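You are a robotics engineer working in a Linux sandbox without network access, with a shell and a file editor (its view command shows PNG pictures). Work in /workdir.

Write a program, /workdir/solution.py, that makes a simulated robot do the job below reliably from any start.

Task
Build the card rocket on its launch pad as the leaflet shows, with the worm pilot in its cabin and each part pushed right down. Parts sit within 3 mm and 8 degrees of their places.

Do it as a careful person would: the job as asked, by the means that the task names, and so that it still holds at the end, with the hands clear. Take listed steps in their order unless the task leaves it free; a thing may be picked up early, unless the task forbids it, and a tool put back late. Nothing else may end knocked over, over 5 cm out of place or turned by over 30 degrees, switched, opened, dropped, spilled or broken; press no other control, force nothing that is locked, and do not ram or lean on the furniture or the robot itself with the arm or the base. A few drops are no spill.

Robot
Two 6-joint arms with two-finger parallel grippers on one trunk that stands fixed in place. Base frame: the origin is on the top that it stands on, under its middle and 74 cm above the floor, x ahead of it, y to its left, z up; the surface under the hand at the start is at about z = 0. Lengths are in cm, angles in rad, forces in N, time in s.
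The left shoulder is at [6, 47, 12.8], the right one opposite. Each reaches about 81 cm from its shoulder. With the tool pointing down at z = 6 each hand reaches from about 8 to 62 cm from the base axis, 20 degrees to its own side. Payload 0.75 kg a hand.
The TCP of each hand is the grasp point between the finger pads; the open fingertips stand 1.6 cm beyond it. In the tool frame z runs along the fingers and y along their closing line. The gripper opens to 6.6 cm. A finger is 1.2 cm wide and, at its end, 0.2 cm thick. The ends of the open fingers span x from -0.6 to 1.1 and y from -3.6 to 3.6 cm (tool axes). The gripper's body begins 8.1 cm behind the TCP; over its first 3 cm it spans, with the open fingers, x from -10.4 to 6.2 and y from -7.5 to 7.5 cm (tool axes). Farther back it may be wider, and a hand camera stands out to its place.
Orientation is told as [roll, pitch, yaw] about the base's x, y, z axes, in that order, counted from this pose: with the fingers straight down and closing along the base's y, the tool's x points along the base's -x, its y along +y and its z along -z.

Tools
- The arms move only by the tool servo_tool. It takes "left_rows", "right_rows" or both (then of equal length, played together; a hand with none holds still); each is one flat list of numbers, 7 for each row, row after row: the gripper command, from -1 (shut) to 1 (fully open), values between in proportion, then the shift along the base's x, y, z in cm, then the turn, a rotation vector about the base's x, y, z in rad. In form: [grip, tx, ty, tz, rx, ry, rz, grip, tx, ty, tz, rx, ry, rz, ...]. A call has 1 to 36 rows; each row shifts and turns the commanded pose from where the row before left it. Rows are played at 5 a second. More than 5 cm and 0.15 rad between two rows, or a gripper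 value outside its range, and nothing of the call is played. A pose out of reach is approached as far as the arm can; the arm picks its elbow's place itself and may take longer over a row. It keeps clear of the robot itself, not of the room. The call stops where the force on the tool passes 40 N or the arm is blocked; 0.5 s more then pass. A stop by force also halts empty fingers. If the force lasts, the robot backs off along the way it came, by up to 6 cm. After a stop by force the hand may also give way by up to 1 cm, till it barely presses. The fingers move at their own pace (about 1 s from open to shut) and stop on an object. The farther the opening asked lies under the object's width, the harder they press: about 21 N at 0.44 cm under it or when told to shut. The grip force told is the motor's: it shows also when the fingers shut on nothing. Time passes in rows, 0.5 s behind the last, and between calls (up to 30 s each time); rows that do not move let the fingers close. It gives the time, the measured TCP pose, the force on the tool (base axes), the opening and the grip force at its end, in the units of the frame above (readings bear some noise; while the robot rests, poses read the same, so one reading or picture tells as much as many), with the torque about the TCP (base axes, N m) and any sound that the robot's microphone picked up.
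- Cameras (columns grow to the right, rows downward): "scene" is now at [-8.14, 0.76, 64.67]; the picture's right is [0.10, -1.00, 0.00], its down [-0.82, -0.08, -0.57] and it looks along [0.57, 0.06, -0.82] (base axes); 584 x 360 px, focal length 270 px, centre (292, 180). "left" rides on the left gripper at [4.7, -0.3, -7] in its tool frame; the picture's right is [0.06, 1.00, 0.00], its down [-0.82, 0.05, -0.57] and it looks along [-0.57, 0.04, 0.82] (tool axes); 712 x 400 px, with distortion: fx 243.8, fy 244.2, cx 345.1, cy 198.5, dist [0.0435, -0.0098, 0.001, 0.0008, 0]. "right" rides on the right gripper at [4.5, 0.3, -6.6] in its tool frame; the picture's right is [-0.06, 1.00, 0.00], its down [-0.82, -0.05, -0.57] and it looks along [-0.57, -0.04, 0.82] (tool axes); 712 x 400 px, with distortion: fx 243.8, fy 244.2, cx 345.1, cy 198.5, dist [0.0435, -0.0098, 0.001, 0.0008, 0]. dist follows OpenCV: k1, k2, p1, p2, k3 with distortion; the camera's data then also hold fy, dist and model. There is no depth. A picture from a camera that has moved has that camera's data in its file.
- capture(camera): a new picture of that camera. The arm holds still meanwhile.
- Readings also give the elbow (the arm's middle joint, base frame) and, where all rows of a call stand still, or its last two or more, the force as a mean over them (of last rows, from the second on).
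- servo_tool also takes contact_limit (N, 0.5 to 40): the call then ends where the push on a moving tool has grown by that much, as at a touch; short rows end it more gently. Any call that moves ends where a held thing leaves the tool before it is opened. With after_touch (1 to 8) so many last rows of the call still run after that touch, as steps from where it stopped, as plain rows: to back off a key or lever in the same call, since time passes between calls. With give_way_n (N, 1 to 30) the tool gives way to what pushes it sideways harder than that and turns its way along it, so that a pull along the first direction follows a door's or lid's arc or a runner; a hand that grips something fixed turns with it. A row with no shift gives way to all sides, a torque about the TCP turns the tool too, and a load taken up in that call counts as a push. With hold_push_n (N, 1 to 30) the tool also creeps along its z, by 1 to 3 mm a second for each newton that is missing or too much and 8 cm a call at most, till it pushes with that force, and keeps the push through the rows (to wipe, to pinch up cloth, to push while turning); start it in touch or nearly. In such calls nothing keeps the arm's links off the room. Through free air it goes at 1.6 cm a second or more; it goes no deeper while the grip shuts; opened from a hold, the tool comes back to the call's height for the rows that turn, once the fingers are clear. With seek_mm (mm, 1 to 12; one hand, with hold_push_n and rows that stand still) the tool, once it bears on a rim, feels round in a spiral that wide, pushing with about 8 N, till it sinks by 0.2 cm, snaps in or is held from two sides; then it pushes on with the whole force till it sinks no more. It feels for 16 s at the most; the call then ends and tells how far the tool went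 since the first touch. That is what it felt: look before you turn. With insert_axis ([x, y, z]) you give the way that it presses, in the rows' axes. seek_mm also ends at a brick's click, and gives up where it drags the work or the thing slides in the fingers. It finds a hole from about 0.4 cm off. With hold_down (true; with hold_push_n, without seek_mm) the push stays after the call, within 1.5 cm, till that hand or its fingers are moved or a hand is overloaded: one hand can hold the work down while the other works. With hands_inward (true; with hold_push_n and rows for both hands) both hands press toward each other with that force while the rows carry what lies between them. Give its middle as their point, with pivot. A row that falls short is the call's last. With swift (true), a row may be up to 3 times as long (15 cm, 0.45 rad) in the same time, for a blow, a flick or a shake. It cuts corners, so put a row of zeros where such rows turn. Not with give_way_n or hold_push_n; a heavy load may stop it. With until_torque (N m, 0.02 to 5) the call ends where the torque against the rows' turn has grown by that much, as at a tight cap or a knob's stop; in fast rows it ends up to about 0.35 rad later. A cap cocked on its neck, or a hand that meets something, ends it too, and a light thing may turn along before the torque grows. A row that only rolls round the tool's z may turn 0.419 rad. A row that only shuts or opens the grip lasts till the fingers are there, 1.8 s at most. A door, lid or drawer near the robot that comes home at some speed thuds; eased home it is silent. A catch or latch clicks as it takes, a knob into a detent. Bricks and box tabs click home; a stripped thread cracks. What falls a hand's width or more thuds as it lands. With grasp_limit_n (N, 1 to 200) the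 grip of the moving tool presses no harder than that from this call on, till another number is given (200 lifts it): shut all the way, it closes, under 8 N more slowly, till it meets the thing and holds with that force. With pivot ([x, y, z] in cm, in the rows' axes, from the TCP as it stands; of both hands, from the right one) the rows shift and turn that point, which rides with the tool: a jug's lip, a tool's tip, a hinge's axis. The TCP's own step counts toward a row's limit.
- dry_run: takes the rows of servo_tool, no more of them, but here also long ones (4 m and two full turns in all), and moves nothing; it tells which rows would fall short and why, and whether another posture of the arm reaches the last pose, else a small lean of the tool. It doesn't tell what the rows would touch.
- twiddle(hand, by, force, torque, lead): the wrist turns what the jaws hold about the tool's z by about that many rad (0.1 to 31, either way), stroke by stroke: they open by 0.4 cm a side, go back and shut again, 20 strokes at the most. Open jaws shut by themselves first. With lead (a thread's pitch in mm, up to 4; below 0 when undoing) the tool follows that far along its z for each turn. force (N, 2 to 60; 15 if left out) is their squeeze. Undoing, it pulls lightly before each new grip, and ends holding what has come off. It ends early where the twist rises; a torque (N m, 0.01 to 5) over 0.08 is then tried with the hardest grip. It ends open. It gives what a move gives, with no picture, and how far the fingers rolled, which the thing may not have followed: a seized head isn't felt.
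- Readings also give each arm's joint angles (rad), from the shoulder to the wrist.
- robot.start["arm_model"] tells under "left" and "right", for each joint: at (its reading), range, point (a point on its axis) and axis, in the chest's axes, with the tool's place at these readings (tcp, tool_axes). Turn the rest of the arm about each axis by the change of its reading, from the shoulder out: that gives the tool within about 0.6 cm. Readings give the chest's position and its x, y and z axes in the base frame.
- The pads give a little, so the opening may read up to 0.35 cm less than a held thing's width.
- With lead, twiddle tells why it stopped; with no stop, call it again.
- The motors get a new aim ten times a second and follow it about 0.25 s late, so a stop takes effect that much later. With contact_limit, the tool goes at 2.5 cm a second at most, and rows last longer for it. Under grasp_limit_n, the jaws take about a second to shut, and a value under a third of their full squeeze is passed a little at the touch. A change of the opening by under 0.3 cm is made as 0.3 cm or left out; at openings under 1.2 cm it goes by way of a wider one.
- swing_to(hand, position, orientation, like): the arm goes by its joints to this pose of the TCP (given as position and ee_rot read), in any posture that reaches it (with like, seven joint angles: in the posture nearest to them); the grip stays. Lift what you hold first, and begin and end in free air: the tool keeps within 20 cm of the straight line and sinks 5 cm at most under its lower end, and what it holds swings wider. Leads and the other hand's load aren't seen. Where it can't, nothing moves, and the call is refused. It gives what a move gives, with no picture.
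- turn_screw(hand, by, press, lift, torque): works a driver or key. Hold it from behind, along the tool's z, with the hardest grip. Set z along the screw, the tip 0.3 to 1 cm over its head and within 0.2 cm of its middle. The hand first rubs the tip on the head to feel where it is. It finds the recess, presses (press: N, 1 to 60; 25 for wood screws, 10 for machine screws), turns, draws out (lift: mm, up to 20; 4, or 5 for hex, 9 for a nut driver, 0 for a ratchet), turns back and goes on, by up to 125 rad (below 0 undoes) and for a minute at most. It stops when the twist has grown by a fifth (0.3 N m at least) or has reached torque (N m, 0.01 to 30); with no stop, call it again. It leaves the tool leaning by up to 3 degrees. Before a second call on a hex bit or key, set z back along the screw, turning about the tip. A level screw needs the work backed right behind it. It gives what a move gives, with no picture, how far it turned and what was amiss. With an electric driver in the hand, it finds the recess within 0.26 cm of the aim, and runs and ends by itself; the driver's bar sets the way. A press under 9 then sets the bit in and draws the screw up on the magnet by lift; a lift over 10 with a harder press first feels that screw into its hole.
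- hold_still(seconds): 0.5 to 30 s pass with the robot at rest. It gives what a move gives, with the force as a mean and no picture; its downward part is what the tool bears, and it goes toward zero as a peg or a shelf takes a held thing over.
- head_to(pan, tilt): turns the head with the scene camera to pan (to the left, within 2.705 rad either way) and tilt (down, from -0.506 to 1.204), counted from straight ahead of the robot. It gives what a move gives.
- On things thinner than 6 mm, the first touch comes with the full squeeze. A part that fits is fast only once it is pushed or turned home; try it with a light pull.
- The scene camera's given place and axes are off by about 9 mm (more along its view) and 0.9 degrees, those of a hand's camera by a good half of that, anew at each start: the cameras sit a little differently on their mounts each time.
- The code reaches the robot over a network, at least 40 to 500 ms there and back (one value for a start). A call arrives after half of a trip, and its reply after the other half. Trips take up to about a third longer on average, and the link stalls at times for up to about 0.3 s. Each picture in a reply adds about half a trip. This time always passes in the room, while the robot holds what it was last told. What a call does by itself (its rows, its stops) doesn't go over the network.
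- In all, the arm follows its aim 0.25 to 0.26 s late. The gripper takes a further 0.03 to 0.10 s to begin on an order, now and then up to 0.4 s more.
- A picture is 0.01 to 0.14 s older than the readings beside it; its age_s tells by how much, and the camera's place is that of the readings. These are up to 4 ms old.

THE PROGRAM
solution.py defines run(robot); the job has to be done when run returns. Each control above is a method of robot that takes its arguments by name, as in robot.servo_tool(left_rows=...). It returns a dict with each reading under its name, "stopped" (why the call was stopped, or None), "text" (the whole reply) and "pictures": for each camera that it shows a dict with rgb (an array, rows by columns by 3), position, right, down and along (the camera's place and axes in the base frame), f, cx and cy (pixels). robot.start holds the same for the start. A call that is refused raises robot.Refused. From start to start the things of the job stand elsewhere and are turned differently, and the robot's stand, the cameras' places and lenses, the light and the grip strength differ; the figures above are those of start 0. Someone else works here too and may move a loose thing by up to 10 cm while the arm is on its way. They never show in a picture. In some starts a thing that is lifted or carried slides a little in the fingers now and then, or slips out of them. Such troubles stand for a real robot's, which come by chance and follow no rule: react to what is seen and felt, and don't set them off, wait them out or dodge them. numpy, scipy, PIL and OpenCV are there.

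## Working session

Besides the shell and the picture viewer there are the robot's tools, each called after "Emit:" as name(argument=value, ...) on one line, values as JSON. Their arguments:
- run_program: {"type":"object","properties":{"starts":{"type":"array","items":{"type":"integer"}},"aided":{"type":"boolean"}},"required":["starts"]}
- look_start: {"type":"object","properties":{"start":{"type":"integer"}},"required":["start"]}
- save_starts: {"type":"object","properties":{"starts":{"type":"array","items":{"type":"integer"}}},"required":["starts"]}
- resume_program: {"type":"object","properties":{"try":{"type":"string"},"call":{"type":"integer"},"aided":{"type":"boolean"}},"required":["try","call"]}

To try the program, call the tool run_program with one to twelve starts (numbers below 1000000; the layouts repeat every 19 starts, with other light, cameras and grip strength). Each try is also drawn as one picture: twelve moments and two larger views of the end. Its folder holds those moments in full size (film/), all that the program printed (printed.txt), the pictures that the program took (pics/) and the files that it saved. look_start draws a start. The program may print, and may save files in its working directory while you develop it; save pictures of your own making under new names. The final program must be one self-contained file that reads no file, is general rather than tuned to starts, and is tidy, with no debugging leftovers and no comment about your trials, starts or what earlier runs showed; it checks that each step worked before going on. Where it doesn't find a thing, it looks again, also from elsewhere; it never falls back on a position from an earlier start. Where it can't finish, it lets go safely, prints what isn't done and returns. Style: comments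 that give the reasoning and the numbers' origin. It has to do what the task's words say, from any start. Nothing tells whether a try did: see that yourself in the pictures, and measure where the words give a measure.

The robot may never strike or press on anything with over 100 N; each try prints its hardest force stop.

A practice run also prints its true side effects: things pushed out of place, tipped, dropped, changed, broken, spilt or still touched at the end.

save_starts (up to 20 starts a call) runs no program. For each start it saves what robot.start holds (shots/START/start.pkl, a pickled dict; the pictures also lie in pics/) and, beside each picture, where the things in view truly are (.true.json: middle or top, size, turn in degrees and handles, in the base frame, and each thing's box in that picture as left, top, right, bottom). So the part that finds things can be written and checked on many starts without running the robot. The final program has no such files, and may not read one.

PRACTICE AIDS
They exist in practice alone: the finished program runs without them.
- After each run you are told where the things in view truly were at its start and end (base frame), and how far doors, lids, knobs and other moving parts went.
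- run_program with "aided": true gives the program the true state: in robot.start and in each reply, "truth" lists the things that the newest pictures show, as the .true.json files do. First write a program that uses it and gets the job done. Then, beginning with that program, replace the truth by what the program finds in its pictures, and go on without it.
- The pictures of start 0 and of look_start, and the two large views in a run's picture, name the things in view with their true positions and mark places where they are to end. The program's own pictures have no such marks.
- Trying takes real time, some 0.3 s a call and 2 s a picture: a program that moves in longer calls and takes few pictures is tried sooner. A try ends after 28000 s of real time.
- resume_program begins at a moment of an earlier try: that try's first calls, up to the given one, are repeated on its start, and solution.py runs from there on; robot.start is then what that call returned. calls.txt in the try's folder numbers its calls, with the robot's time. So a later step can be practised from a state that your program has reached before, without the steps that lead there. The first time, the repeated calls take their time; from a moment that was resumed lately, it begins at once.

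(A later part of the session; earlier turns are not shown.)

```bash
cd /workdir/dev; cat p1_geo.py p2_shape.py p3_parts.py
```

```text
import itertools
import math

import cv2
import numpy as np
from scipy.optimize import least_squares
from scipy.spatial.transform import Rotation

# ---------------------------------------------------------------- geometry

X, Y, Z = np.eye(3)


def first(entry):
    return entry[0]


def unit(v):
    v = np.asarray(v, float)
    return v / np.maximum(np.linalg.norm(v, axis=-1, keepdims=True), 1e-12)


def length(v):
    return float(np.linalg.norm(v))


def wrap(angle, period=2 * math.pi):
    return (angle + period / 2) % period - period / 2


def turn(rotvec):
    return cv2.Rodrigues(np.asarray(rotvec, float))[0]


def rotvec_of(R):
    return Rotation.from_matrix(R).as_rotvec()


def pose(R=None, at=None):
    T = np.eye(4)
    if R is not None:
        T[:3, :3] = R
    if at is not None:
        T[:3, 3] = at
    return T


def inverse(T):
    return pose(T[:3, :3].T, -T[:3, :3].T @ T[:3, 3])


def apply(T, points):
    return np.asarray(points, float) @ T[:3, :3].T + T[:3, 3]


def nudge(x):
    """The pose of a shift x[:3] and a turn x[3:]."""
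    return pose(turn(x[3:6]), x[:3])


def shifted(T, shift):
    return pose(at=shift) @ T


def turned(T, rotvec, about=None):
    """T turned about base axes through a point (its own origin if none is given)."""
    about = T[:3, 3] if about is None else about
    R = turn(rotvec)
    return pose(R, about - R @ about) @ T


def spins(T, step):
    """T turned about its own z by all multiples of a step."""
    return [T @ pose(turn(k * step * Z)) for k in range(round(2 * math.pi / step))]


def gap(A, B):
    """The shift and the turn, in base axes, that take pose A to pose B."""
    return np.r_[B[:3, 3] - A[:3, 3], rotvec_of(B[:3, :3] @ A[:3, :3].T)]


def swing(a, b):
    """The shortest turn that takes direction a to direction b."""
    axis = np.cross(a, b)
    return unit(axis) * math.atan2(length(axis), a @ b)


def heading(v):
    return math.atan2(v[1], v[0])


def level(angle):
    return np.array([math.cos(angle), math.sin(angle), 0.0])


def tilt_of(T):
    return math.acos(np.clip(T[2, 2], -1, 1))


# ---------------------------------------------------------------- shapes

# Paints. NONE is whatever lies behind a body, ANY what shows through an opening in it.
NONE, ANY, WOOD, SLOT, MAT, RED, ORANGE, BLUE, WHITE, GREY, GREEN, FINGER = PAINTS = range(12)


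class Shape:
    """A painted mesh of convex faces (corners anticlockwise from outside).

    Marks are lines on its surface that the mesh does not hold (slits, windows, eyes):
    (points, paint on the left, paint on the right), as seen from outside.
    """

    def __init__(self, faces, marks=()):
        triangles, owner, normals, shared = [], [], [], {}
        for i, (corners, _) in enumerate(faces):
            c = np.array(corners, float)
            c = c[np.linalg.norm(c - np.roll(c, 1, 0), axis=1) > 1e-6]
            normals.append(unit(np.cross(c, np.roll(c, -1, 0)).sum(0)))
            triangles += [c[[0, k, k + 1]] for k in range(1, len(c) - 1)]
            owner += [i] * (len(c) - 2)
            for a, b in zip(c.round(4), np.roll(c, -1, 0).round(4)):
                shared.setdefault(tuple(sorted([tuple(a), tuple(b)])), []).append(i)
        self.triangles = np.array(triangles)
        self.normals = np.array(normals)
        paints = np.array([paint for _, paint in faces])
        self.triangle_paints = paints[owner]
        pairs = {ends: f for ends, f in shared.items() if len(f) == 2}
        self.edges = np.array(list(pairs))
        self.sides = a, b = np.array(list(pairs.values())).T
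        # Faces that meet at over 60 degrees show a clear line; a chamfer's two are too faint.
        bent = (self.normals[a] * self.normals[b]).sum(1) < math.cos(math.radians(60))
        self.sharp = bent | (paints[a] != paints[b])
        self.marks = np.array([line[k:k + 2] for line, *_ in marks
                               for k in range(len(line) - 1)]).reshape(-1, 2, 3)
        self.mark_paints = np.array([paints for line, *paints in marks
                                     for _ in line[1:]], int).reshape(-1, 2)
        self.points = np.unique(self.triangles.reshape(-1, 3).round(4), axis=0)

    def lines(self, eye):
        """The edges that can show from a point, and the paints beside them (-1: not known)."""
        to_eye = eye - self.edges[:, 0]
        a, b = ((self.normals[side] * to_eye).sum(1) > 0 for side in self.sides)
        edges = self.edges[(a != b) | (self.sharp & a)]
        return (np.concatenate([edges, self.marks]),
                np.concatenate([np.full((len(edges), 2), -1), self.mark_paints]))


def lathe(profile, paint, count=40):
    """Faces of a body turned about z. The profile runs anticlockwise in (radius, height)."""
    ring = [level(a) for a in np.linspace(0, 2 * math.pi, count + 1)]
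    paints = paint if isinstance(paint, list) else [paint] * len(profile)
    return [([r0 * p + z0 * Z, r0 * q + z0 * Z, r1 * q + z1 * Z, r1 * p + z1 * Z], colour)
            for (r0, z0), (r1, z1), colour in zip(profile, profile[1:], paints)
            for p, q in zip(ring, ring[1:])]


def plate(pieces, thickness, paint):
    """Faces of a plate in the x-z plane, made of convex pieces that run anticlockwise."""
    sides = [(a, b) for piece in pieces for a, b in zip(piece, piece[1:] + piece[:1])]
    h = thickness / 2
    faces = [[(x, -h, z) for x, z in piece] for piece in pieces]
    faces += [[(x, h, z) for x, z in piece[::-1]] for piece in pieces]
    faces += [[(a[0], -h, a[1]), (a[0], h, a[1]), (b[0], h, b[1]), (b[0], -h, b[1])]
              for a, b in sides if (b, a) not in sides]
    return [(face, paint) for face in faces]


def block(low, high, paint):
    (x0, y0, z0), (x1, y1, z1) = low, high
    faces = plate([[(x0, z0), (x1, z0), (x1, z1), (x0, z1)]], y1 - y0, paint)
    return carried(faces, pose(at=[0, (y0 + y1) / 2, 0]))


def carried(faces, T):
    return [(apply(T, corners), paint) for corners, paint in faces]


def arc(radius, height, first, last, count):
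    """Part of a ball's profile between two latitudes."""
    return [(radius * math.cos(a), height + radius * math.sin(a))
            for a in np.linspace(first, last, count)]


def quartered(line, left, right):
    """A mark and its three copies at right angles round z."""
    return [(np.array(line, float) @ turn(k * math.pi / 2 * Z).T, left, right) for k in range(4)]


def on_tube(outline, radius):
    """Points (across, height) carried along x onto a tube's wall."""
    return [(math.sqrt(radius ** 2 - y ** 2), y, z) for y, z in outline]


def loft(sections, paint):
    """Faces round a row of rectangles (z, x0, x1, y0, y1) with rising z, shut at the top."""
    rings = [[(x0, y0, z), (x1, y0, z), (x1, y1, z), (x0, y1, z)]
             for z, x0, x1, y0, y1 in sections]
    return [(rings[-1], paint)] + [([low[k - 1], low[k], high[k], high[k - 1]], paint)
                                   for low, high in zip(rings, rings[1:]) for k in range(4)]


def mirrored(faces):
    return [([(x, -y, z) for x, y, z in corners[::-1]], paint) for corners, paint in faces]


# ---------------------------------------------------------------- the kit
# All sizes were measured on close pictures of the parts. Each thing's origin is the middle of
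# its underside, with z up as it stands in the rocket.

MAT_TOP, PAD_HEIGHT = 0.9, 3.0
MAT_HALF = np.array([26.5, 23.0])       # the board's x points from the card racks to the leaflet
RACKS = [pose(at=[-21.0, y, 0]) for y in (8.0, -8.0)]
LEAFLET = pose(turn(math.radians(27) * Y), [6.3, 0, MAT_TOP])   # an A3 sheet, leaning back


class Thing:
    """The pad or a part, with its pose as last seen (None while that is not known)."""

    def __init__(self, name, paint, faces, period, marks=(), eyes=()):
        self.name, self.paint = name, paint
        self.period = period            # it looks the same after this turn (0: after any)
        self.plain, self.shape = Shape(faces), Shape(faces + list(eyes), marks)
        self.marked, self.faced = bool(marks or eyes), bool(eyes)
        low, high = self.plain.points.min(0), self.plain.points.max(0)
        self.middle, self.half = (low + high) / 2, (high - low) / 2
        self.round = paint != WOOD and abs(self.half[0] - self.half[1]) < 0.1
        self.lying = math.radians(108 if paint == RED else 90)  # the cone lies with its tip down
        self.pose = None

    def solid(self, T=None):
        return (self.pose if T is None else T) @ pose(at=self.middle), self.half, self.round

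    @property
    def centre(self):
        return apply(self.pose, self.middle)

    def attitudes(self, base_yaw):
        """The ways in which it can rest."""
        def round_z(tilt, count, span=2 * math.pi):
            return [turn((base_yaw + span * k / count) * Z) @ turn(tilt * X) for k in range(count)]
        if self.paint == WOOD:
            return round_z(0, 9, self.period)
        if not self.round:
            return round_z(0, 12, math.pi) + round_z(math.pi / 2, 24)
        # Upright, leaning over the mat's edge, lying, upside down.
        return (round_z(0, 1) + round_z(0.3, 6) + round_z(self.lying, 18)
                + round_z(math.pi, int(self.paint in (BLUE, GREY))))


class Part(Thing):
    """A part of the rocket. Heights are above its underside unless they say otherwise.

    seat: its underside above the pad's top when it is right down
    yaw: its turn on the pad
    touch: how far above its seat it first meets the rocket
    pinch, width: where the fingertips take it, and how thick it is there
    """

    def __init__(self, *args, seat, yaw, touch, pinch, width, **details):
        super().__init__(*args, **details)
        self.seat = pose(turn(yaw * Z), [0, 0, PAD_HEIGHT + seat])
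        self.touch, self.pinch, self.width = touch, pinch, width
        self.views = []                 # the close pictures that its pose came from
        self.rack = None                # where it was first taken from
        self.tried = []                 # the arms and tool poses with which it has been taken
        self.hollow = self.paint in (BLUE, WHITE)

    def nearest(self, place, T):
        """A place, turned about its z as near to a pose as it can be and still look the same."""
        spun = heading((inverse(place) @ T)[:, 0])
        return place @ pose(turn((spun - (wrap(spun, self.period) if self.period else 0)) * Z))


def make_pad():
    h, s, w, c = 7.5, 5.87, 0.175, 0.335        # half its side; slot: end, wall, chamfer
    top, low = PAD_HEIGHT, PAD_HEIGHT - 0.16
    quarter = [([(c, c, top), (s, c, top), (h, h, top), (c, s, top)], WOOD),
               ([(s, c, top), (s, -c, top), (h, -h, top), (h, h, top)], WOOD),
               ([(h, -h, 0), (h, h, 0), (h, h, top), (h, -h, top)], WOOD),
               ([(0, 0, 0), (h, h, 0), (h, -h, 0)], WOOD),
               ([(w, w, low), (s, w, low), (s, c, top), (c, c, top)], WOOD),
               ([(c, -c, top), (s, -c, top), (s, -w, low), (w, -w, low)], WOOD),
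               ([(s, -c, top), (s, c, top), (s, w, low), (s, -w, low)], SLOT),
               ([(0, 0, low), (w, -w, low), (s, -w, low), (s, w, low), (w, w, low)], SLOT)]
    faces = [face for k in range(4) for face in carried(quarter, pose(turn(k * math.pi / 2 * Z)))]
    return Thing("launch pad", WOOD, faces, math.pi / 2)


def card_faces(paint, notch_up):
    rim = [(5.6, 0), (5.8, 0.2), (5.8, 1.8), (4.4, 3.5), (2.8, 4.8)]
    n = 0.17                                    # half the notch's width
    if notch_up:
        half, low, high = [(n, 0)] + rim + [(0.37, 4.8), (n, 4.5), (n, 2.4)], 0, 2.4
    else:
        half, low, high = [(0.37, 0)] + rim + [(n, 4.8), (n, 2.4), (n, 0.3)], 2.4, 4.8
    web = [(-n, low), (n, low), (n, high), (-n, high)]
    return plate([half, [(-x, z) for x, z in half[::-1]], web], 0.3, paint)


def make_parts():
    """The parts in the leaflet's order."""
    R, r, plug = 2.4, 2.09, 2.06                # the tubes outside and inside; the spigots
    tube = lathe([(R, 0), (R, 4.6), (R, 5.4), (R, 7.2), (r, 7.2), (r, 0), (R, 0)],
                 [BLUE, WHITE, BLUE, BLUE, BLUE, BLUE])
    slit = on_tube([(-0.37, 0), (-0.17, 0.3), (-0.17, 3), (0.17, 3), (0.17, 0.3), (0.37, 0)], R)
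    deck = lathe([(0, 0), (plug - 0.2, 0), (plug, 0.3), (plug, 1.4), (2.6, 1.4), (2.6, 2.4),
                  (plug, 2.4), (plug, 3.2), (plug - 0.2, 3.5), (1.15, 3.5), (1.08, 2.4), (0, 2.4)],
                 [GREY] * 9 + [SLOT] * 2)
    worm = lathe([(0, 0), (0.87, 0), (1.03, 0.17), (1.03, 1.3), (0.84, 1.5), (1.0, 2.08),
                  (1.03, 2.33), (0.98, 2.63), (0.7, 2.95)] + arc(1.13, 3.85, -0.7, math.pi / 2, 9),
                 GREEN, 24)
    eye = lathe([(0, 1.0), (0.326, 1.095), (0.13, 1.16), (0, 1.16)], [WHITE, WHITE, SLOT], 12)
    eyes = [face for aside in (-0.38, 0.38)
            for face in carried(eye, pose(turn(aside * Z) @ turn(1.27 * Y), 3.85 * Z))]
    cabin = lathe([(R, 0), (R, 6.4), (r, 6.4), (r, 0), (R, 0)], WHITE)
    side = [(0, 4.7), (0.55, 4.7), (0.85, 4.4), (0.85, 2.0), (0.55, 1.7), (0, 1.7)]
    window = on_tube(side + [(-y, z) for y, z in side[-2::-1]], R)
    cone = lathe([(0, 0), (plug - 0.2, 0), (plug, 0.3), (plug, 1.2), (R, 1.2), (R, 2.4),
                  (2.08, 3.4), (1.62, 4.5), (0.92, 5.5), (0.33, 6.35), (0, 6.6)], RED)
    quarter = math.pi / 2
    return [
        Part("red fin card", RED, card_faces(RED, True), math.pi,
             seat=-0.9, yaw=0, touch=0.9, pinch=3.5, width=0.3),
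        Part("orange fin card", ORANGE, card_faces(ORANGE, False), math.pi,
             seat=-0.9, yaw=quarter, touch=4.8, pinch=3.5, width=0.3),
        Part("slit tube", BLUE, tube, quarter, marks=quartered(slit, BLUE, ANY),
             seat=0.9, yaw=0, touch=3.0, pinch=5.2, width=4.8),
        Part("cabin deck", GREY, deck, 0,
             seat=6.7, yaw=0, touch=1.4, pinch=1.85, width=5.2),
        Part("worm pilot", GREEN, worm, 2 * math.pi, eyes=eyes,
             seat=9.1, yaw=quarter, touch=1.1, pinch=2.5, width=2.0),
        Part("cabin tube", WHITE, cabin, quarter, marks=quartered(window, WHITE, ANY),
             seat=9.1, yaw=0, touch=1.1, pinch=5.4, width=4.8),
        Part("nose cone", RED, cone, 0,
             seat=14.3, yaw=0, touch=1.2, pinch=1.9, width=4.8)]


MAT_SHAPE = Shape(block(np.r_[-MAT_HALF, 0], np.r_[MAT_HALF, MAT_TOP], MAT))
FITTINGS = Shape(
    [face for T in RACKS
     for face in carried(block([-0.85, -5.5, MAT_TOP], [0.85, 5.5, 2.3], WOOD), T)]
    + carried(block([1, -21, 0], [1.3, 21, 29.7], WHITE), LEAFLET))

# One finger in tool axes, as it stands when shut: its tapering end, and all of it with its root.
FINGER_END = [(-3.0, -1.88, 1.63, 0.45, 2.25), (1.58, -0.24, 0.75, 0.0, 0.14)]
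WHOLE_FINGER = [(-8.0, -2.8, 2.6, 0.2, 3.6), (-4.5, -2.4, 2.4, 0.2, 3.2)] + FINGER_END
FINGER_ENDS, FINGERS = ([Shape(faces), Shape(mirrored(faces))]
                        for faces in (loft(FINGER_END, FINGER), loft(WHOLE_FINGER, FINGER)))
# The rest of the hand as boxes: the rail, the housing beside it, the camera and the wrist.
HAND_BOXES = [([-3, -7.5, -12], [3, 7.5, -8.1]), ([-10.4, -2.4, -14], [-3, 2.4, -8.1]),
              ([3, -1.6, -10], [6.2, 1.6, -6.2]), ([-3.2, -3.2, -23], [3.2, 3.2, -12])]
HAND = Shape([face for box in HAND_BOXES for face in block(*box, FINGER)])

# How much it tells against an outline if a body's own colour goes on outside it.
OWN_COLOUR = np.zeros(len(PAINTS))
OWN_COLOUR[[WOOD, SLOT, MAT, RED, ORANGE, BLUE, GREEN]] = 0.85
OWN_COLOUR[[WHITE, GREY, FINGER]] = 0.3


def paint_likeness(rgb):
    """How well each pixel suits each paint (0 to 1), by colour ratios, which shade leaves alone."""
    def over(value, none, full):
        return np.clip((value - none) / (full - none), 0, 1)
    r, g, b = np.log(np.moveaxis(rgb, -1, 0) + 6)
    warm, yellow = r - g, g - b
    tint = np.hypot(warm, yellow)
    like = np.ones((len(PAINTS),) + r.shape, np.float32)
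    like[WOOD] = over(warm, 0.02, 0.1) * over(warm, 0.5, 0.4) * over(yellow, 0.08, 0.18)
    like[SLOT] = over(g, 4.9, 4.3)
    like[MAT] = over(-warm, 0.1, 0.25) * over(yellow, 0.55, 0.4) * over(yellow, -0.1, 0.0)
    like[RED] = over(warm, 0.4, 0.65) * over(yellow, 0.45, 0.25)
    like[ORANGE] = over(warm, 0.25, 0.42) * over(yellow, 0.35, 0.6)
    like[BLUE] = over(b - r, 0.25, 0.55) * over(yellow, 0.05, -0.1)
    like[WHITE] = over(tint, 0.3, 0.18) * over(g, 3.9, 4.3)
    like[GREY] = over(tint, 0.35, 0.2) * over(warm - yellow, -0.25, 0.1)    # a purplish grey
    like[GREEN] = over(-warm, 0.12, 0.35) * over(yellow, 0.3, 0.5)
    like[FINGER] = over(g, 4.7, 4.3) * over(tint, 0.35, 0.2)
    return like
```

```bash
cd /workdir/dev; cat p5_arm.py p6_room.py
```

```text
# ---------------------------------------------------------------- arms

DOWN = np.diag([-1.0, 1.0, -1.0])       # tool axes at roll = pitch = yaw = 0
JOINTS = [0, 1, 3, 4, 5, 6]             # the third of the seven readings is a dummy
FULL_OPENING = 6.6
PINCH = np.array([0.25, 0.0, 1.2])      # the fingers toe in, so they bear here, near their tips
# Friction keeps each joint this far behind its command: half the slack measured on reversing it.
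TRAIL = np.array([0.003, 0.019, 0.007, 0.004, 0.003, 0.004])


class Trouble(Exception):
    """A step did not work."""


def tool_pose(at, yaw, lean, roll=0.0):
    """The tool pointing down, leant so that the fingers reach out along the yaw."""
    return pose(turn(yaw * Z) @ turn(-lean * Y) @ turn(roll * X) @ DOWN, at)


def between(A, B, share):
    g = gap(A, B) * share
    return pose(turn(g[3:]) @ A[:3, :3], A[:3, 3] + g[:3])


def box_points(low, high, step):
    """Points on the faces of a box, at most `step` apart."""
    axes = [np.linspace(a, b, math.ceil((b - a) / step) + 1) for a, b in zip(low, high)]
    points = np.array(list(itertools.product(*axes)))
    return points[((points == low) | (points == high)).any(1)]


def finger_points():
    corners = np.array([[(x, y, z) for x in (x0, (x0 + x1) / 2, x1) for y in (y0, y1)]
                        for z, x0, x1, y0, y1 in WHOLE_FINGER])
    return np.concatenate([np.linspace(a, b, 6).reshape(-1, 3)
                           for a, b in zip(corners, corners[1:])])


HAND_POINTS = np.concatenate([box_points(*box, 2.6) for box in HAND_BOXES])
FINGER_POINTS = finger_points()


def hand_points(opening):
    finger = FINGER_POINTS + opening / 2 * Y
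    return np.concatenate([finger, finger * [1, -1, 1], HAND_POINTS])


class Arm:
    """One arm. Its `joints` and poses are true ones: the readings plus calibrated offsets."""

    def __init__(self, robot, side):
        self.robot, self.side = robot, side
        start = robot.start
        model = start["arm_model"][side]
        chest = pose(np.array(start["chest axes"]).T, start["chest position"])
        self.rest = np.array(model["at"])[JOINTS]
        self.limits = np.array(model["range"])[JOINTS]
        self.axes = unit(np.array(model["axis"])[JOINTS]) @ chest[:3, :3].T
        self.points = apply(chest, np.array(model["point"])[JOINTS])
        self.rest_tool = chest @ pose(
            Rotation.from_matrix(np.array(model["tool_axes"]).T).as_matrix(), model["tcp"])
        self.shoulder = self.points[1]
        self.wrist = apply(inverse(self.rest_tool), self.points[4])     # in tool axes
        self.offsets, self.mount_error = np.zeros(6), np.zeros(6)
        self.lag = np.zeros(6)          # command minus reading
        self.grip = 1.0
        self.load = None                # the part that it holds, and that part's pose in the tool
        self.attempts = 0               # to put this load in its place
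        self.hear(start)
        self.first_view = View(start["pictures"][side])
        self.given_mount = inverse(self.chain(self.read)[0]) @ self.first_view.pose
        # High up beside the board it is out of the head camera's and the other arm's way.
        aside = self.shoulder * [1, 0.7, 0] + [22, 0, 24]
        self.parked = self.posture(tool_pose(aside, self.azimuth(aside), 0.1))

    def links(self, joints):
        """The tool's pose, each joint's axis and a point on each axis."""
        R, shift, axes, points = np.eye(3), np.zeros(3), [], []
        for axis, point, angle in zip(self.axes, self.points, joints - self.rest):
            axes.append(R @ axis)
            points.append(R @ point + shift)
            R = R @ turn(axis * angle)
            shift = points[-1] - R @ point
        return pose(R, shift) @ self.rest_tool, np.array(axes), np.array(points)

    def chain(self, joints):
        """The tool's pose, and the matrix that turns joint steps into its shift and turn."""
        T, axes, points = self.links(joints)
        return T, np.vstack([np.cross(axes, T[:3, 3] - points).T, axes.T])

    def solve(self, T, joints):
        """The joint angles near the given ones that put the tool at T, or None."""
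        for _ in range(25):
            here, slopes = self.chain(joints)
            miss = gap(here, T)
            if length(miss[:3]) < 1e-3 and length(miss[3:]) < 1e-4:
                return joints
            step = np.linalg.lstsq(slopes, miss, rcond=None)[0]
            joints = joints + step * min(1, 0.5 / np.abs(step).max())
        return None

    def azimuth(self, point):
        return heading(point - self.shoulder)

    def stretch(self, T):
        """Shoulder to wrist; the arm is straight at 60.6."""
        return length(apply(T, self.wrist) - self.shoulder)

    def posture(self, T, near=None):
        """Joint angles for a pose, well within reach and the joints' ranges, or None."""
        if not 16 < self.stretch(T) < 58.5:
            return None
        seed = near
        if near is None:
            swung = wrap(self.azimuth(apply(T, self.wrist)) - self.azimuth(self.points[4]))
            seed = np.array([self.rest[0] + swung * self.axes[0, 2], 0.0, 1.5, 0.0, 1.4, 0.0])
            seed[5] = -gap(self.chain(seed)[0], T)[3:] @ T[:3, 2]
        joints = self.solve(T, seed)
        if joints is None:
            return None
        if near is None:
            if joints[4] < 0:
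                joints = joints * [1, 1, 1, 1, -1, 1] + [0, 0, 0, math.pi, 0, math.pi]
            joints = wrap(joints)
        return joints if self.leeway(joints) > 0 else None

    def leeway(self, joints):
        """How far a posture is from the stops and from where control is lost.

        That is at a straight elbow, with the wrist's two rolls in line, or the wrist over the waist.
        """
        inside = np.minimum(joints - self.limits[:, 0], self.limits[:, 1] - joints).min()
        outward = length((self.links(joints)[2][4] - self.shoulder)[:2])
        return min(inside - 0.1, joints[2] - 0.5, joints[4] - 0.25, (outward - 10) / 30)

    def room(self, joints, points, solids):
        """How far the forearm, and points that ride with the tool, stay from solids."""
        T, _, hinges = self.links(joints)
        return min(clearance(apply(T, points), solids),
                   clearance(np.linspace(hinges[2], hinges[4], 7), solids) - LIMB)

    def solids(self, joints=None):
        T, _, hinges = self.links(self.joints if joints is None else joints)
        forearm = hinges[4] - hinges[2]
        return hand_solids(T) + [box(pose(turn(swing(Z, forearm)), hinges[2]),
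                                     [-LIMB, -LIMB, 0], [LIMB, LIMB, length(forearm)])]

    def hear(self, reply):
        def reading(name):
            return np.array(reply[f"{self.side}_{name}"], float)
        T = pose(Rotation.from_euler("xyz", reading("ee_rot")).as_matrix() @ DOWN,
                 reading("position"))
        # Angles read in steps of 0.1 degree (0.0005 rad rms), the position in steps of 0.1 mm.
        joints = reading("joint angles")[JOINTS]
        here, slopes = self.chain(joints)
        sureness = np.repeat([0.1, 1.0], 3)
        self.read = joints + np.linalg.lstsq(
            np.vstack([slopes * sureness[:, None], np.eye(6)]),
            np.r_[gap(here, T) * sureness, np.zeros(6)], rcond=None)[0]
        self.opening, self.force = float(reading("opening")), reading("wrist_force")

    @property
    def joints(self):
        return self.read + self.offsets

    @property
    def tool(self):
        return self.chain(self.joints)[0]

    @property
    def mount(self):
        return self.given_mount @ nudge(self.mount_error)

    def fingers(self, T, shapes=FINGERS):
        return [(shape, T @ pose(at=side * self.opening / 2 * Y))
                for shape, side in zip(shapes, (1, -1))]

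    def look(self):
        """A picture from the hand's camera, with the readings and the tool's pose that go with it."""
        view = View(self.robot.capture(camera=self.side)["pictures"][self.side],
                    self.first_view.white)
        view.read = self.solve(view.pose @ inverse(self.given_mount), self.read)
        view.tool = self.chain(view.read + self.offsets)[0]
        view.pose = view.tool @ self.mount
        view.fingers = self.fingers(inverse(self.mount))
        return view

    def play(self, commands, **options):
        """Send the command through true joint positions."""
        poses = [self.chain(q - self.offsets)[0] for q in [self.joints + self.lag] + commands]
        rows = []
        for A, B in zip(poses, poses[1:]):
            step = gap(A, B)
            count = math.ceil(max(length(step[:3]) / 4.9, length(step[3:]) / 0.148, 1))
            rows += [[float(self.grip)] + (step / count).tolist()] * count
        for begin in range(0, len(rows), 36):
            flat = [value for row in rows[begin:begin + 36] for value in row]
            reply = self.robot.servo_tool(**{f"{self.side}_rows": flat}, **options)
            self.hear(reply)
            reason = reply["stopped"] or "out of reach" * ("out of reach" in reply["text"])
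            if reason:
                self.lag = np.zeros(6)  # the robot has taken its command back to where it is
                # A part that the fingers only press on counts as held, and is meant to stay.
                if self.load or "left the tool" not in reason:
                    raise Trouble(f"the {self.side} arm stopped ({reason})")
                return self.play(commands[-1:], **options)
        self.lag = commands[-1] - self.joints

    def follow(self, path):
        """Go through joint positions, leading each joint by its trail."""
        self.lag = lead = np.clip(self.lag, -TRAIL, TRAIL)
        commands = []
        for before, q in zip([self.joints] + path, path):
            step = q - before
            lead = lead + (np.sign(step) * TRAIL - lead) * np.minimum(np.abs(step) / 0.001, 1)
            commands.append(q + lead)
        self.play(commands)
        self.lag = lead                 # what it misses by beyond that is sag, and stays

    def sweep(self, stops):
        """Joint positions on straight lines between stops, about 3 cm of the tool's way apart."""
        path = []
        for a, b in zip(stops, stops[1:]):
            count = math.ceil(max(np.abs((b - a) / [0.06, 0.06, 0.08, 0.12, 0.12, 0.13]).max(), 1))
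            path += list(np.linspace(a, b, count + 1)[1:]) + [b]    # a pause keeps the corner
        return path[:-1]

    def move(self, goal, pace=1.5):
        """Take the tool along a straight line, by `pace` cm a row."""
        start, path = self.tool, [self.joints]
        step = gap(start, goal)
        count = math.ceil(max(length(step[:3]) / pace, length(step[3:]) / 0.08, 1))
        for k in range(1, count + 1):
            path.append(self.solve(between(start, goal, k / count), path[-1]))
            if path[-1] is None:
                raise Trouble(f"the {self.side} arm cannot reach that far")
        self.follow(path[1:])

    def steer(self, shifts, turns=0 * Z, point=PINCH):
        """Shift the command itself, and turn it about a point. Sideways the tool follows to 0.5 mm."""
        T, slopes = self.chain(self.joints)
        shifts, turns = np.atleast_2d(shifts, turns)
        steps = np.hstack([shifts - np.cross(turns, T[:3, :3] @ point), turns])
        self.play(list(self.joints + self.lag + np.linalg.solve(slopes, steps.T).T))

    def miss(self, goal, point):
        return apply(goal, point) - apply(self.tool, point)

    def settle(self, goal, within, point=PINCH):
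        """Bring a point of the tool down on its goal, never up: the shoulder has 2 cm of slack."""
        self.move(shifted(goal, np.clip(-self.miss(goal, point)[2], 0.25, 0.8) * Z), 0.6)
        for _ in range(10):
            miss = self.miss(goal, point)
            miss[2] = np.clip(miss[2], -0.3, 0)
            if length(miss * [1, 1, 0.4]) < within:
                break
            self.steer(miss)
        LOG('settled', self.miss(goal, point), gap(self.tool, goal)[3:])

    def wiggle(self, along, across, twist):
        """Once round a small ellipse, twisting to and fro, so that what has caught slips in."""
        angles = np.linspace(0, 2 * math.pi, 13)[:, None]
        self.steer(np.vstack([np.sin(angles) * along + np.cos(angles) * across, 0 * Z]),
                   np.vstack([np.sin(2 * angles) * twist * Z, 0 * Z]))

    def push_down(self, goal, point, guided, wiggle=None, firm=3):
        """Go down till a goal is reached or `firm` steps have been blocked, then ease off.

        Below the height `guided` the work itself leads the tool, so it is hardly steered.
        """
        blocks, easy, miss = 0, self.lag, self.miss(goal, point)
        wiggles = [wiggle] * 2 if wiggle else []
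        for _ in range(40):
            # A push of 10 N bends the wrist by 2 degrees, which would wedge a tube. Tilts under
            # 0.012 are left alone, as the joints move in steps of half that.
            tilt = gap(self.tool, goal)[3:] * [1, 1, 0]
            self.steer((1.0 if -miss[2] > guided else 0.3) * miss * [1, 1, 0] - 0.3 * Z,
                       0.7 * tilt * (length(tilt) > 0.012), point)
            before, miss = miss, self.miss(goal, point)
            # The joints stick for some steps in free air too, but then the force reads under
            # 5 N. Each step against something solid adds about 3 N.
            force, sank = self.force[2], miss[2] - before[2] > 0.08
            blocked = force >= (9 if sank else 5)
            blocks = blocks + 1 if blocked else 0 if sank else blocks
            if force < 5:
                easy = self.lag
            LOG('push', blocks, miss, gap(self.tool, goal)[3:], self.force)
            if miss[2] > (-0.15 if blocks else 0.2) or blocks >= firm or force > 5 + 3.5 * firm:
                break
            if blocked and wiggles:
                self.wiggle(*wiggles.pop())
                LOG('push', 9, self.miss(goal, point), gap(self.tool, goal)[3:], self.force)
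        self.play([self.joints + easy])

    def set_opening(self, width, **options):
        self.grip = np.clip(2 * width / FULL_OPENING - 1, -1, 1)
        self.play([self.joints + self.lag] * 3, **options)


# ---------------------------------------------------------------- the room

LIMB = 4.0      # half the forearm's thickness, with its motors
WALL = -58.0    # the wall on the right stands at y = -60 or beyond; the elbow is 2 cm thicker


def box(T, low, high):
    """A solid: the pose of its middle, its half sizes, and whether it is round about its z."""
    low, high = np.array(low, float), np.array(high, float)
    return T @ pose(at=(low + high) / 2), (high - low) / 2, False


def hand_solids(tool):
    open_fingers = [([-2.5, -6.5, -8], [2.5, 6.5, -2]), ([-1.5, -5, -2], [1.5, 5, 1.6])]
    return [box(tool, *corners) for corners in HAND_BOXES + open_fingers]


def clearance(points, solids):
    """The least distance from points to solids (below zero inside them)."""
    least = np.inf
    for T, half, is_round in solids:
        p = np.abs((points - T[:3, 3]) @ T[:3, :3])
        beyond = (np.column_stack([np.hypot(p[:, 0], p[:, 1]), p[:, 2]]) - half[1:] if is_round
                  else p - half)
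        outside = np.sqrt((np.maximum(beyond, 0) ** 2).sum(1))
        least = min(least, (outside + np.minimum(beyond.max(1), 0)).min())
    return least


class Room:
    """What is known of the table, and moving the arms without touching any of it."""

    def __init__(self, robot):
        self.robot = robot
        self.arms = [Arm(robot, side) for side in ("left", "right")]
        self.board = None               # the pose of the board: its mat, racks and leaflet
        self.pad, self.parts = make_pad(), make_parts()
        self.built = []                 # the parts that sit on the pad

    def other(self, arm):
        return self.arms[arm is self.arms[0]]

    def holder(self, thing):
        return next((arm for arm in self.arms if arm.load and arm.load[0] is thing), None)

    def things(self, without=()):
        """The pad and the parts, as far as they are known and not in a hand."""
        return [thing for thing in [self.pad] + self.parts
                if thing.pose is not None and not self.holder(thing) and thing not in without]

    def ground(self):
        solids = [box(pose(), [-200, -200, -10], [200, 200, 0])]
        if self.board is not None:
            solids.append(box(self.board, np.r_[-MAT_HALF, 0], np.r_[MAT_HALF, MAT_TOP]))
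        return solids

    def fixtures(self):
        """The wall, the leaflet, the racks, and the robot's pole and bases with its own margin."""
        solids = [box(pose(), [-200, -200, 0], [200, WALL, 200]),
                  (pose(at=[-2, 0, 30]), np.array([6.0, 6.0, 30.0]), True)]
        solids += [(pose(at=arm.shoulder * [1, 1, 0]), np.array([9.5, 9.5, 19.0]), True)
                   for arm in self.arms]
        if self.board is not None:
            solids += [box(self.board @ LEAFLET, [0, -21, 0], [8, 21, 29.7])]
            solids += [box(self.board @ T, [-0.85, -5.5, 0], [0.85, 5.5, 2.3]) for T in RACKS]
        return solids

    def obstacles(self, without=()):
        return self.fixtures() + [thing.solid() for thing in self.things(without)]

    def floor(self, points, under=None):
        """The height of what a thing at these places stands on."""
        height = MAT_TOP * (np.abs(apply(inverse(self.board), points)[..., :2]) < MAT_HALF).all(-1)
        if under is not self.pad and self.pad.pose is not None:
            on_pad = np.abs(apply(inverse(self.pad.pose), points)[..., :2]) < self.pad.half[:2]
            height = np.where(on_pad.all(-1), MAT_TOP + PAD_HEIGHT, height)
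        return height

    def room_for(self, arm, more=()):
        """A function that tells how much room the arm and its load have in a posture."""
        points = hand_points(arm.opening)
        if arm.load:
            part, held = arm.load
            points = np.concatenate([points, apply(held, part.plain.points[::3])])
        solids = self.ground() + self.obstacles() + self.other(arm).solids() + list(more)
        return lambda joints: arm.room(joints, points, solids)

    def route(self, arm, goal):
        """Joint positions on a free way to a posture, or None."""
        room, start = self.room_for(arm), arm.joints
        ends = [(arm.chain(q)[0][:3, 3], room(q)) for q in (start, goal)]

        def free(joints):
            # Two centimetres cover the sag and the corners cut; near tight ends less must do.
            at = arm.chain(joints)[0][:3, 3]
            needed = min([2.0] + [had - 0.2 + 0.2 * length(at - end) for end, had in ends])
            return arm.leeway(joints) > min(arm.leeway(start), 0) and room(joints) > needed
        # The straight way first, then ever wider detours, most of them upward.
        chance = np.random.default_rng(0)
        for size in np.linspace(0, 1, 300):
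            detours = size * chance.normal([0, -0.3, -0.25, 0, 0, 0], [0.3, 0.3, 0.4, 0, 0.2, 0],
                                           (2, 6))
            stops = [start + detours[0], goal + detours[1]] if size else []
            if all(map(free, stops)):
                path = arm.sweep([start] + stops + [goal])
                if all(map(free, path[:-1])):
                    return path
        return None

    def go(self, arm, joints):
        path = None if joints is None else self.route(arm, joints)
        if path is None:
            raise Trouble(f"no free way for the {arm.side} arm")
        arm.follow(path)

    def park(self, arm):
        if np.abs(arm.parked - arm.joints).max() > 0.1:
            self.go(arm, arm.parked)

    def aim(self, arm, target, distance, yaw, lean, roll=0.0, margin=2.0, more=(), facing=None):
        """Point the arm's camera at a target, from as near the wished side as is free.

        With `facing`, it should look along that line, one way or the other. False if it cannot.
        """
        room = self.room_for(arm, more)
        in_the_way = self.obstacles() + self.other(arm).solids() + list(more)
        # The fingers leave the picture free up to 0.45 rad from the tool's z; aim at the middle.
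        sight, options = np.array([-math.sin(0.25), 0, math.cos(0.25)]), []
        for farther, aside, tilt in itertools.product(
                (0, 3, 7, 11), np.arange(-10, 11) * 0.2, np.arange(-5, 3) * 0.15):
            T = tool_pose([0, 0, 0], yaw + aside, min(lean + tilt, 1.0), roll)
            T = shifted(T, target - apply(T, arm.mount[:3, 3] + (distance + farther) * sight))
            cost = length([farther / 12, aside, tilt / 0.6])
            if facing is not None:
                cost += 5 * max(0.65 - abs(facing @ T[:3, :3] @ sight), 0)
            options.append((cost, T))
        for _, T in sorted(options, key=first):
            joints = arm.posture(T)
            line = target - np.arange(6, distance, 1.5)[:, None] * (T[:3, :3] @ sight)
            if joints is not None and clearance(line, in_the_way) > 1 and room(joints) > margin:
                path = self.route(arm, joints)
                if path:
                    arm.follow(path)
                    return True
        return False
```

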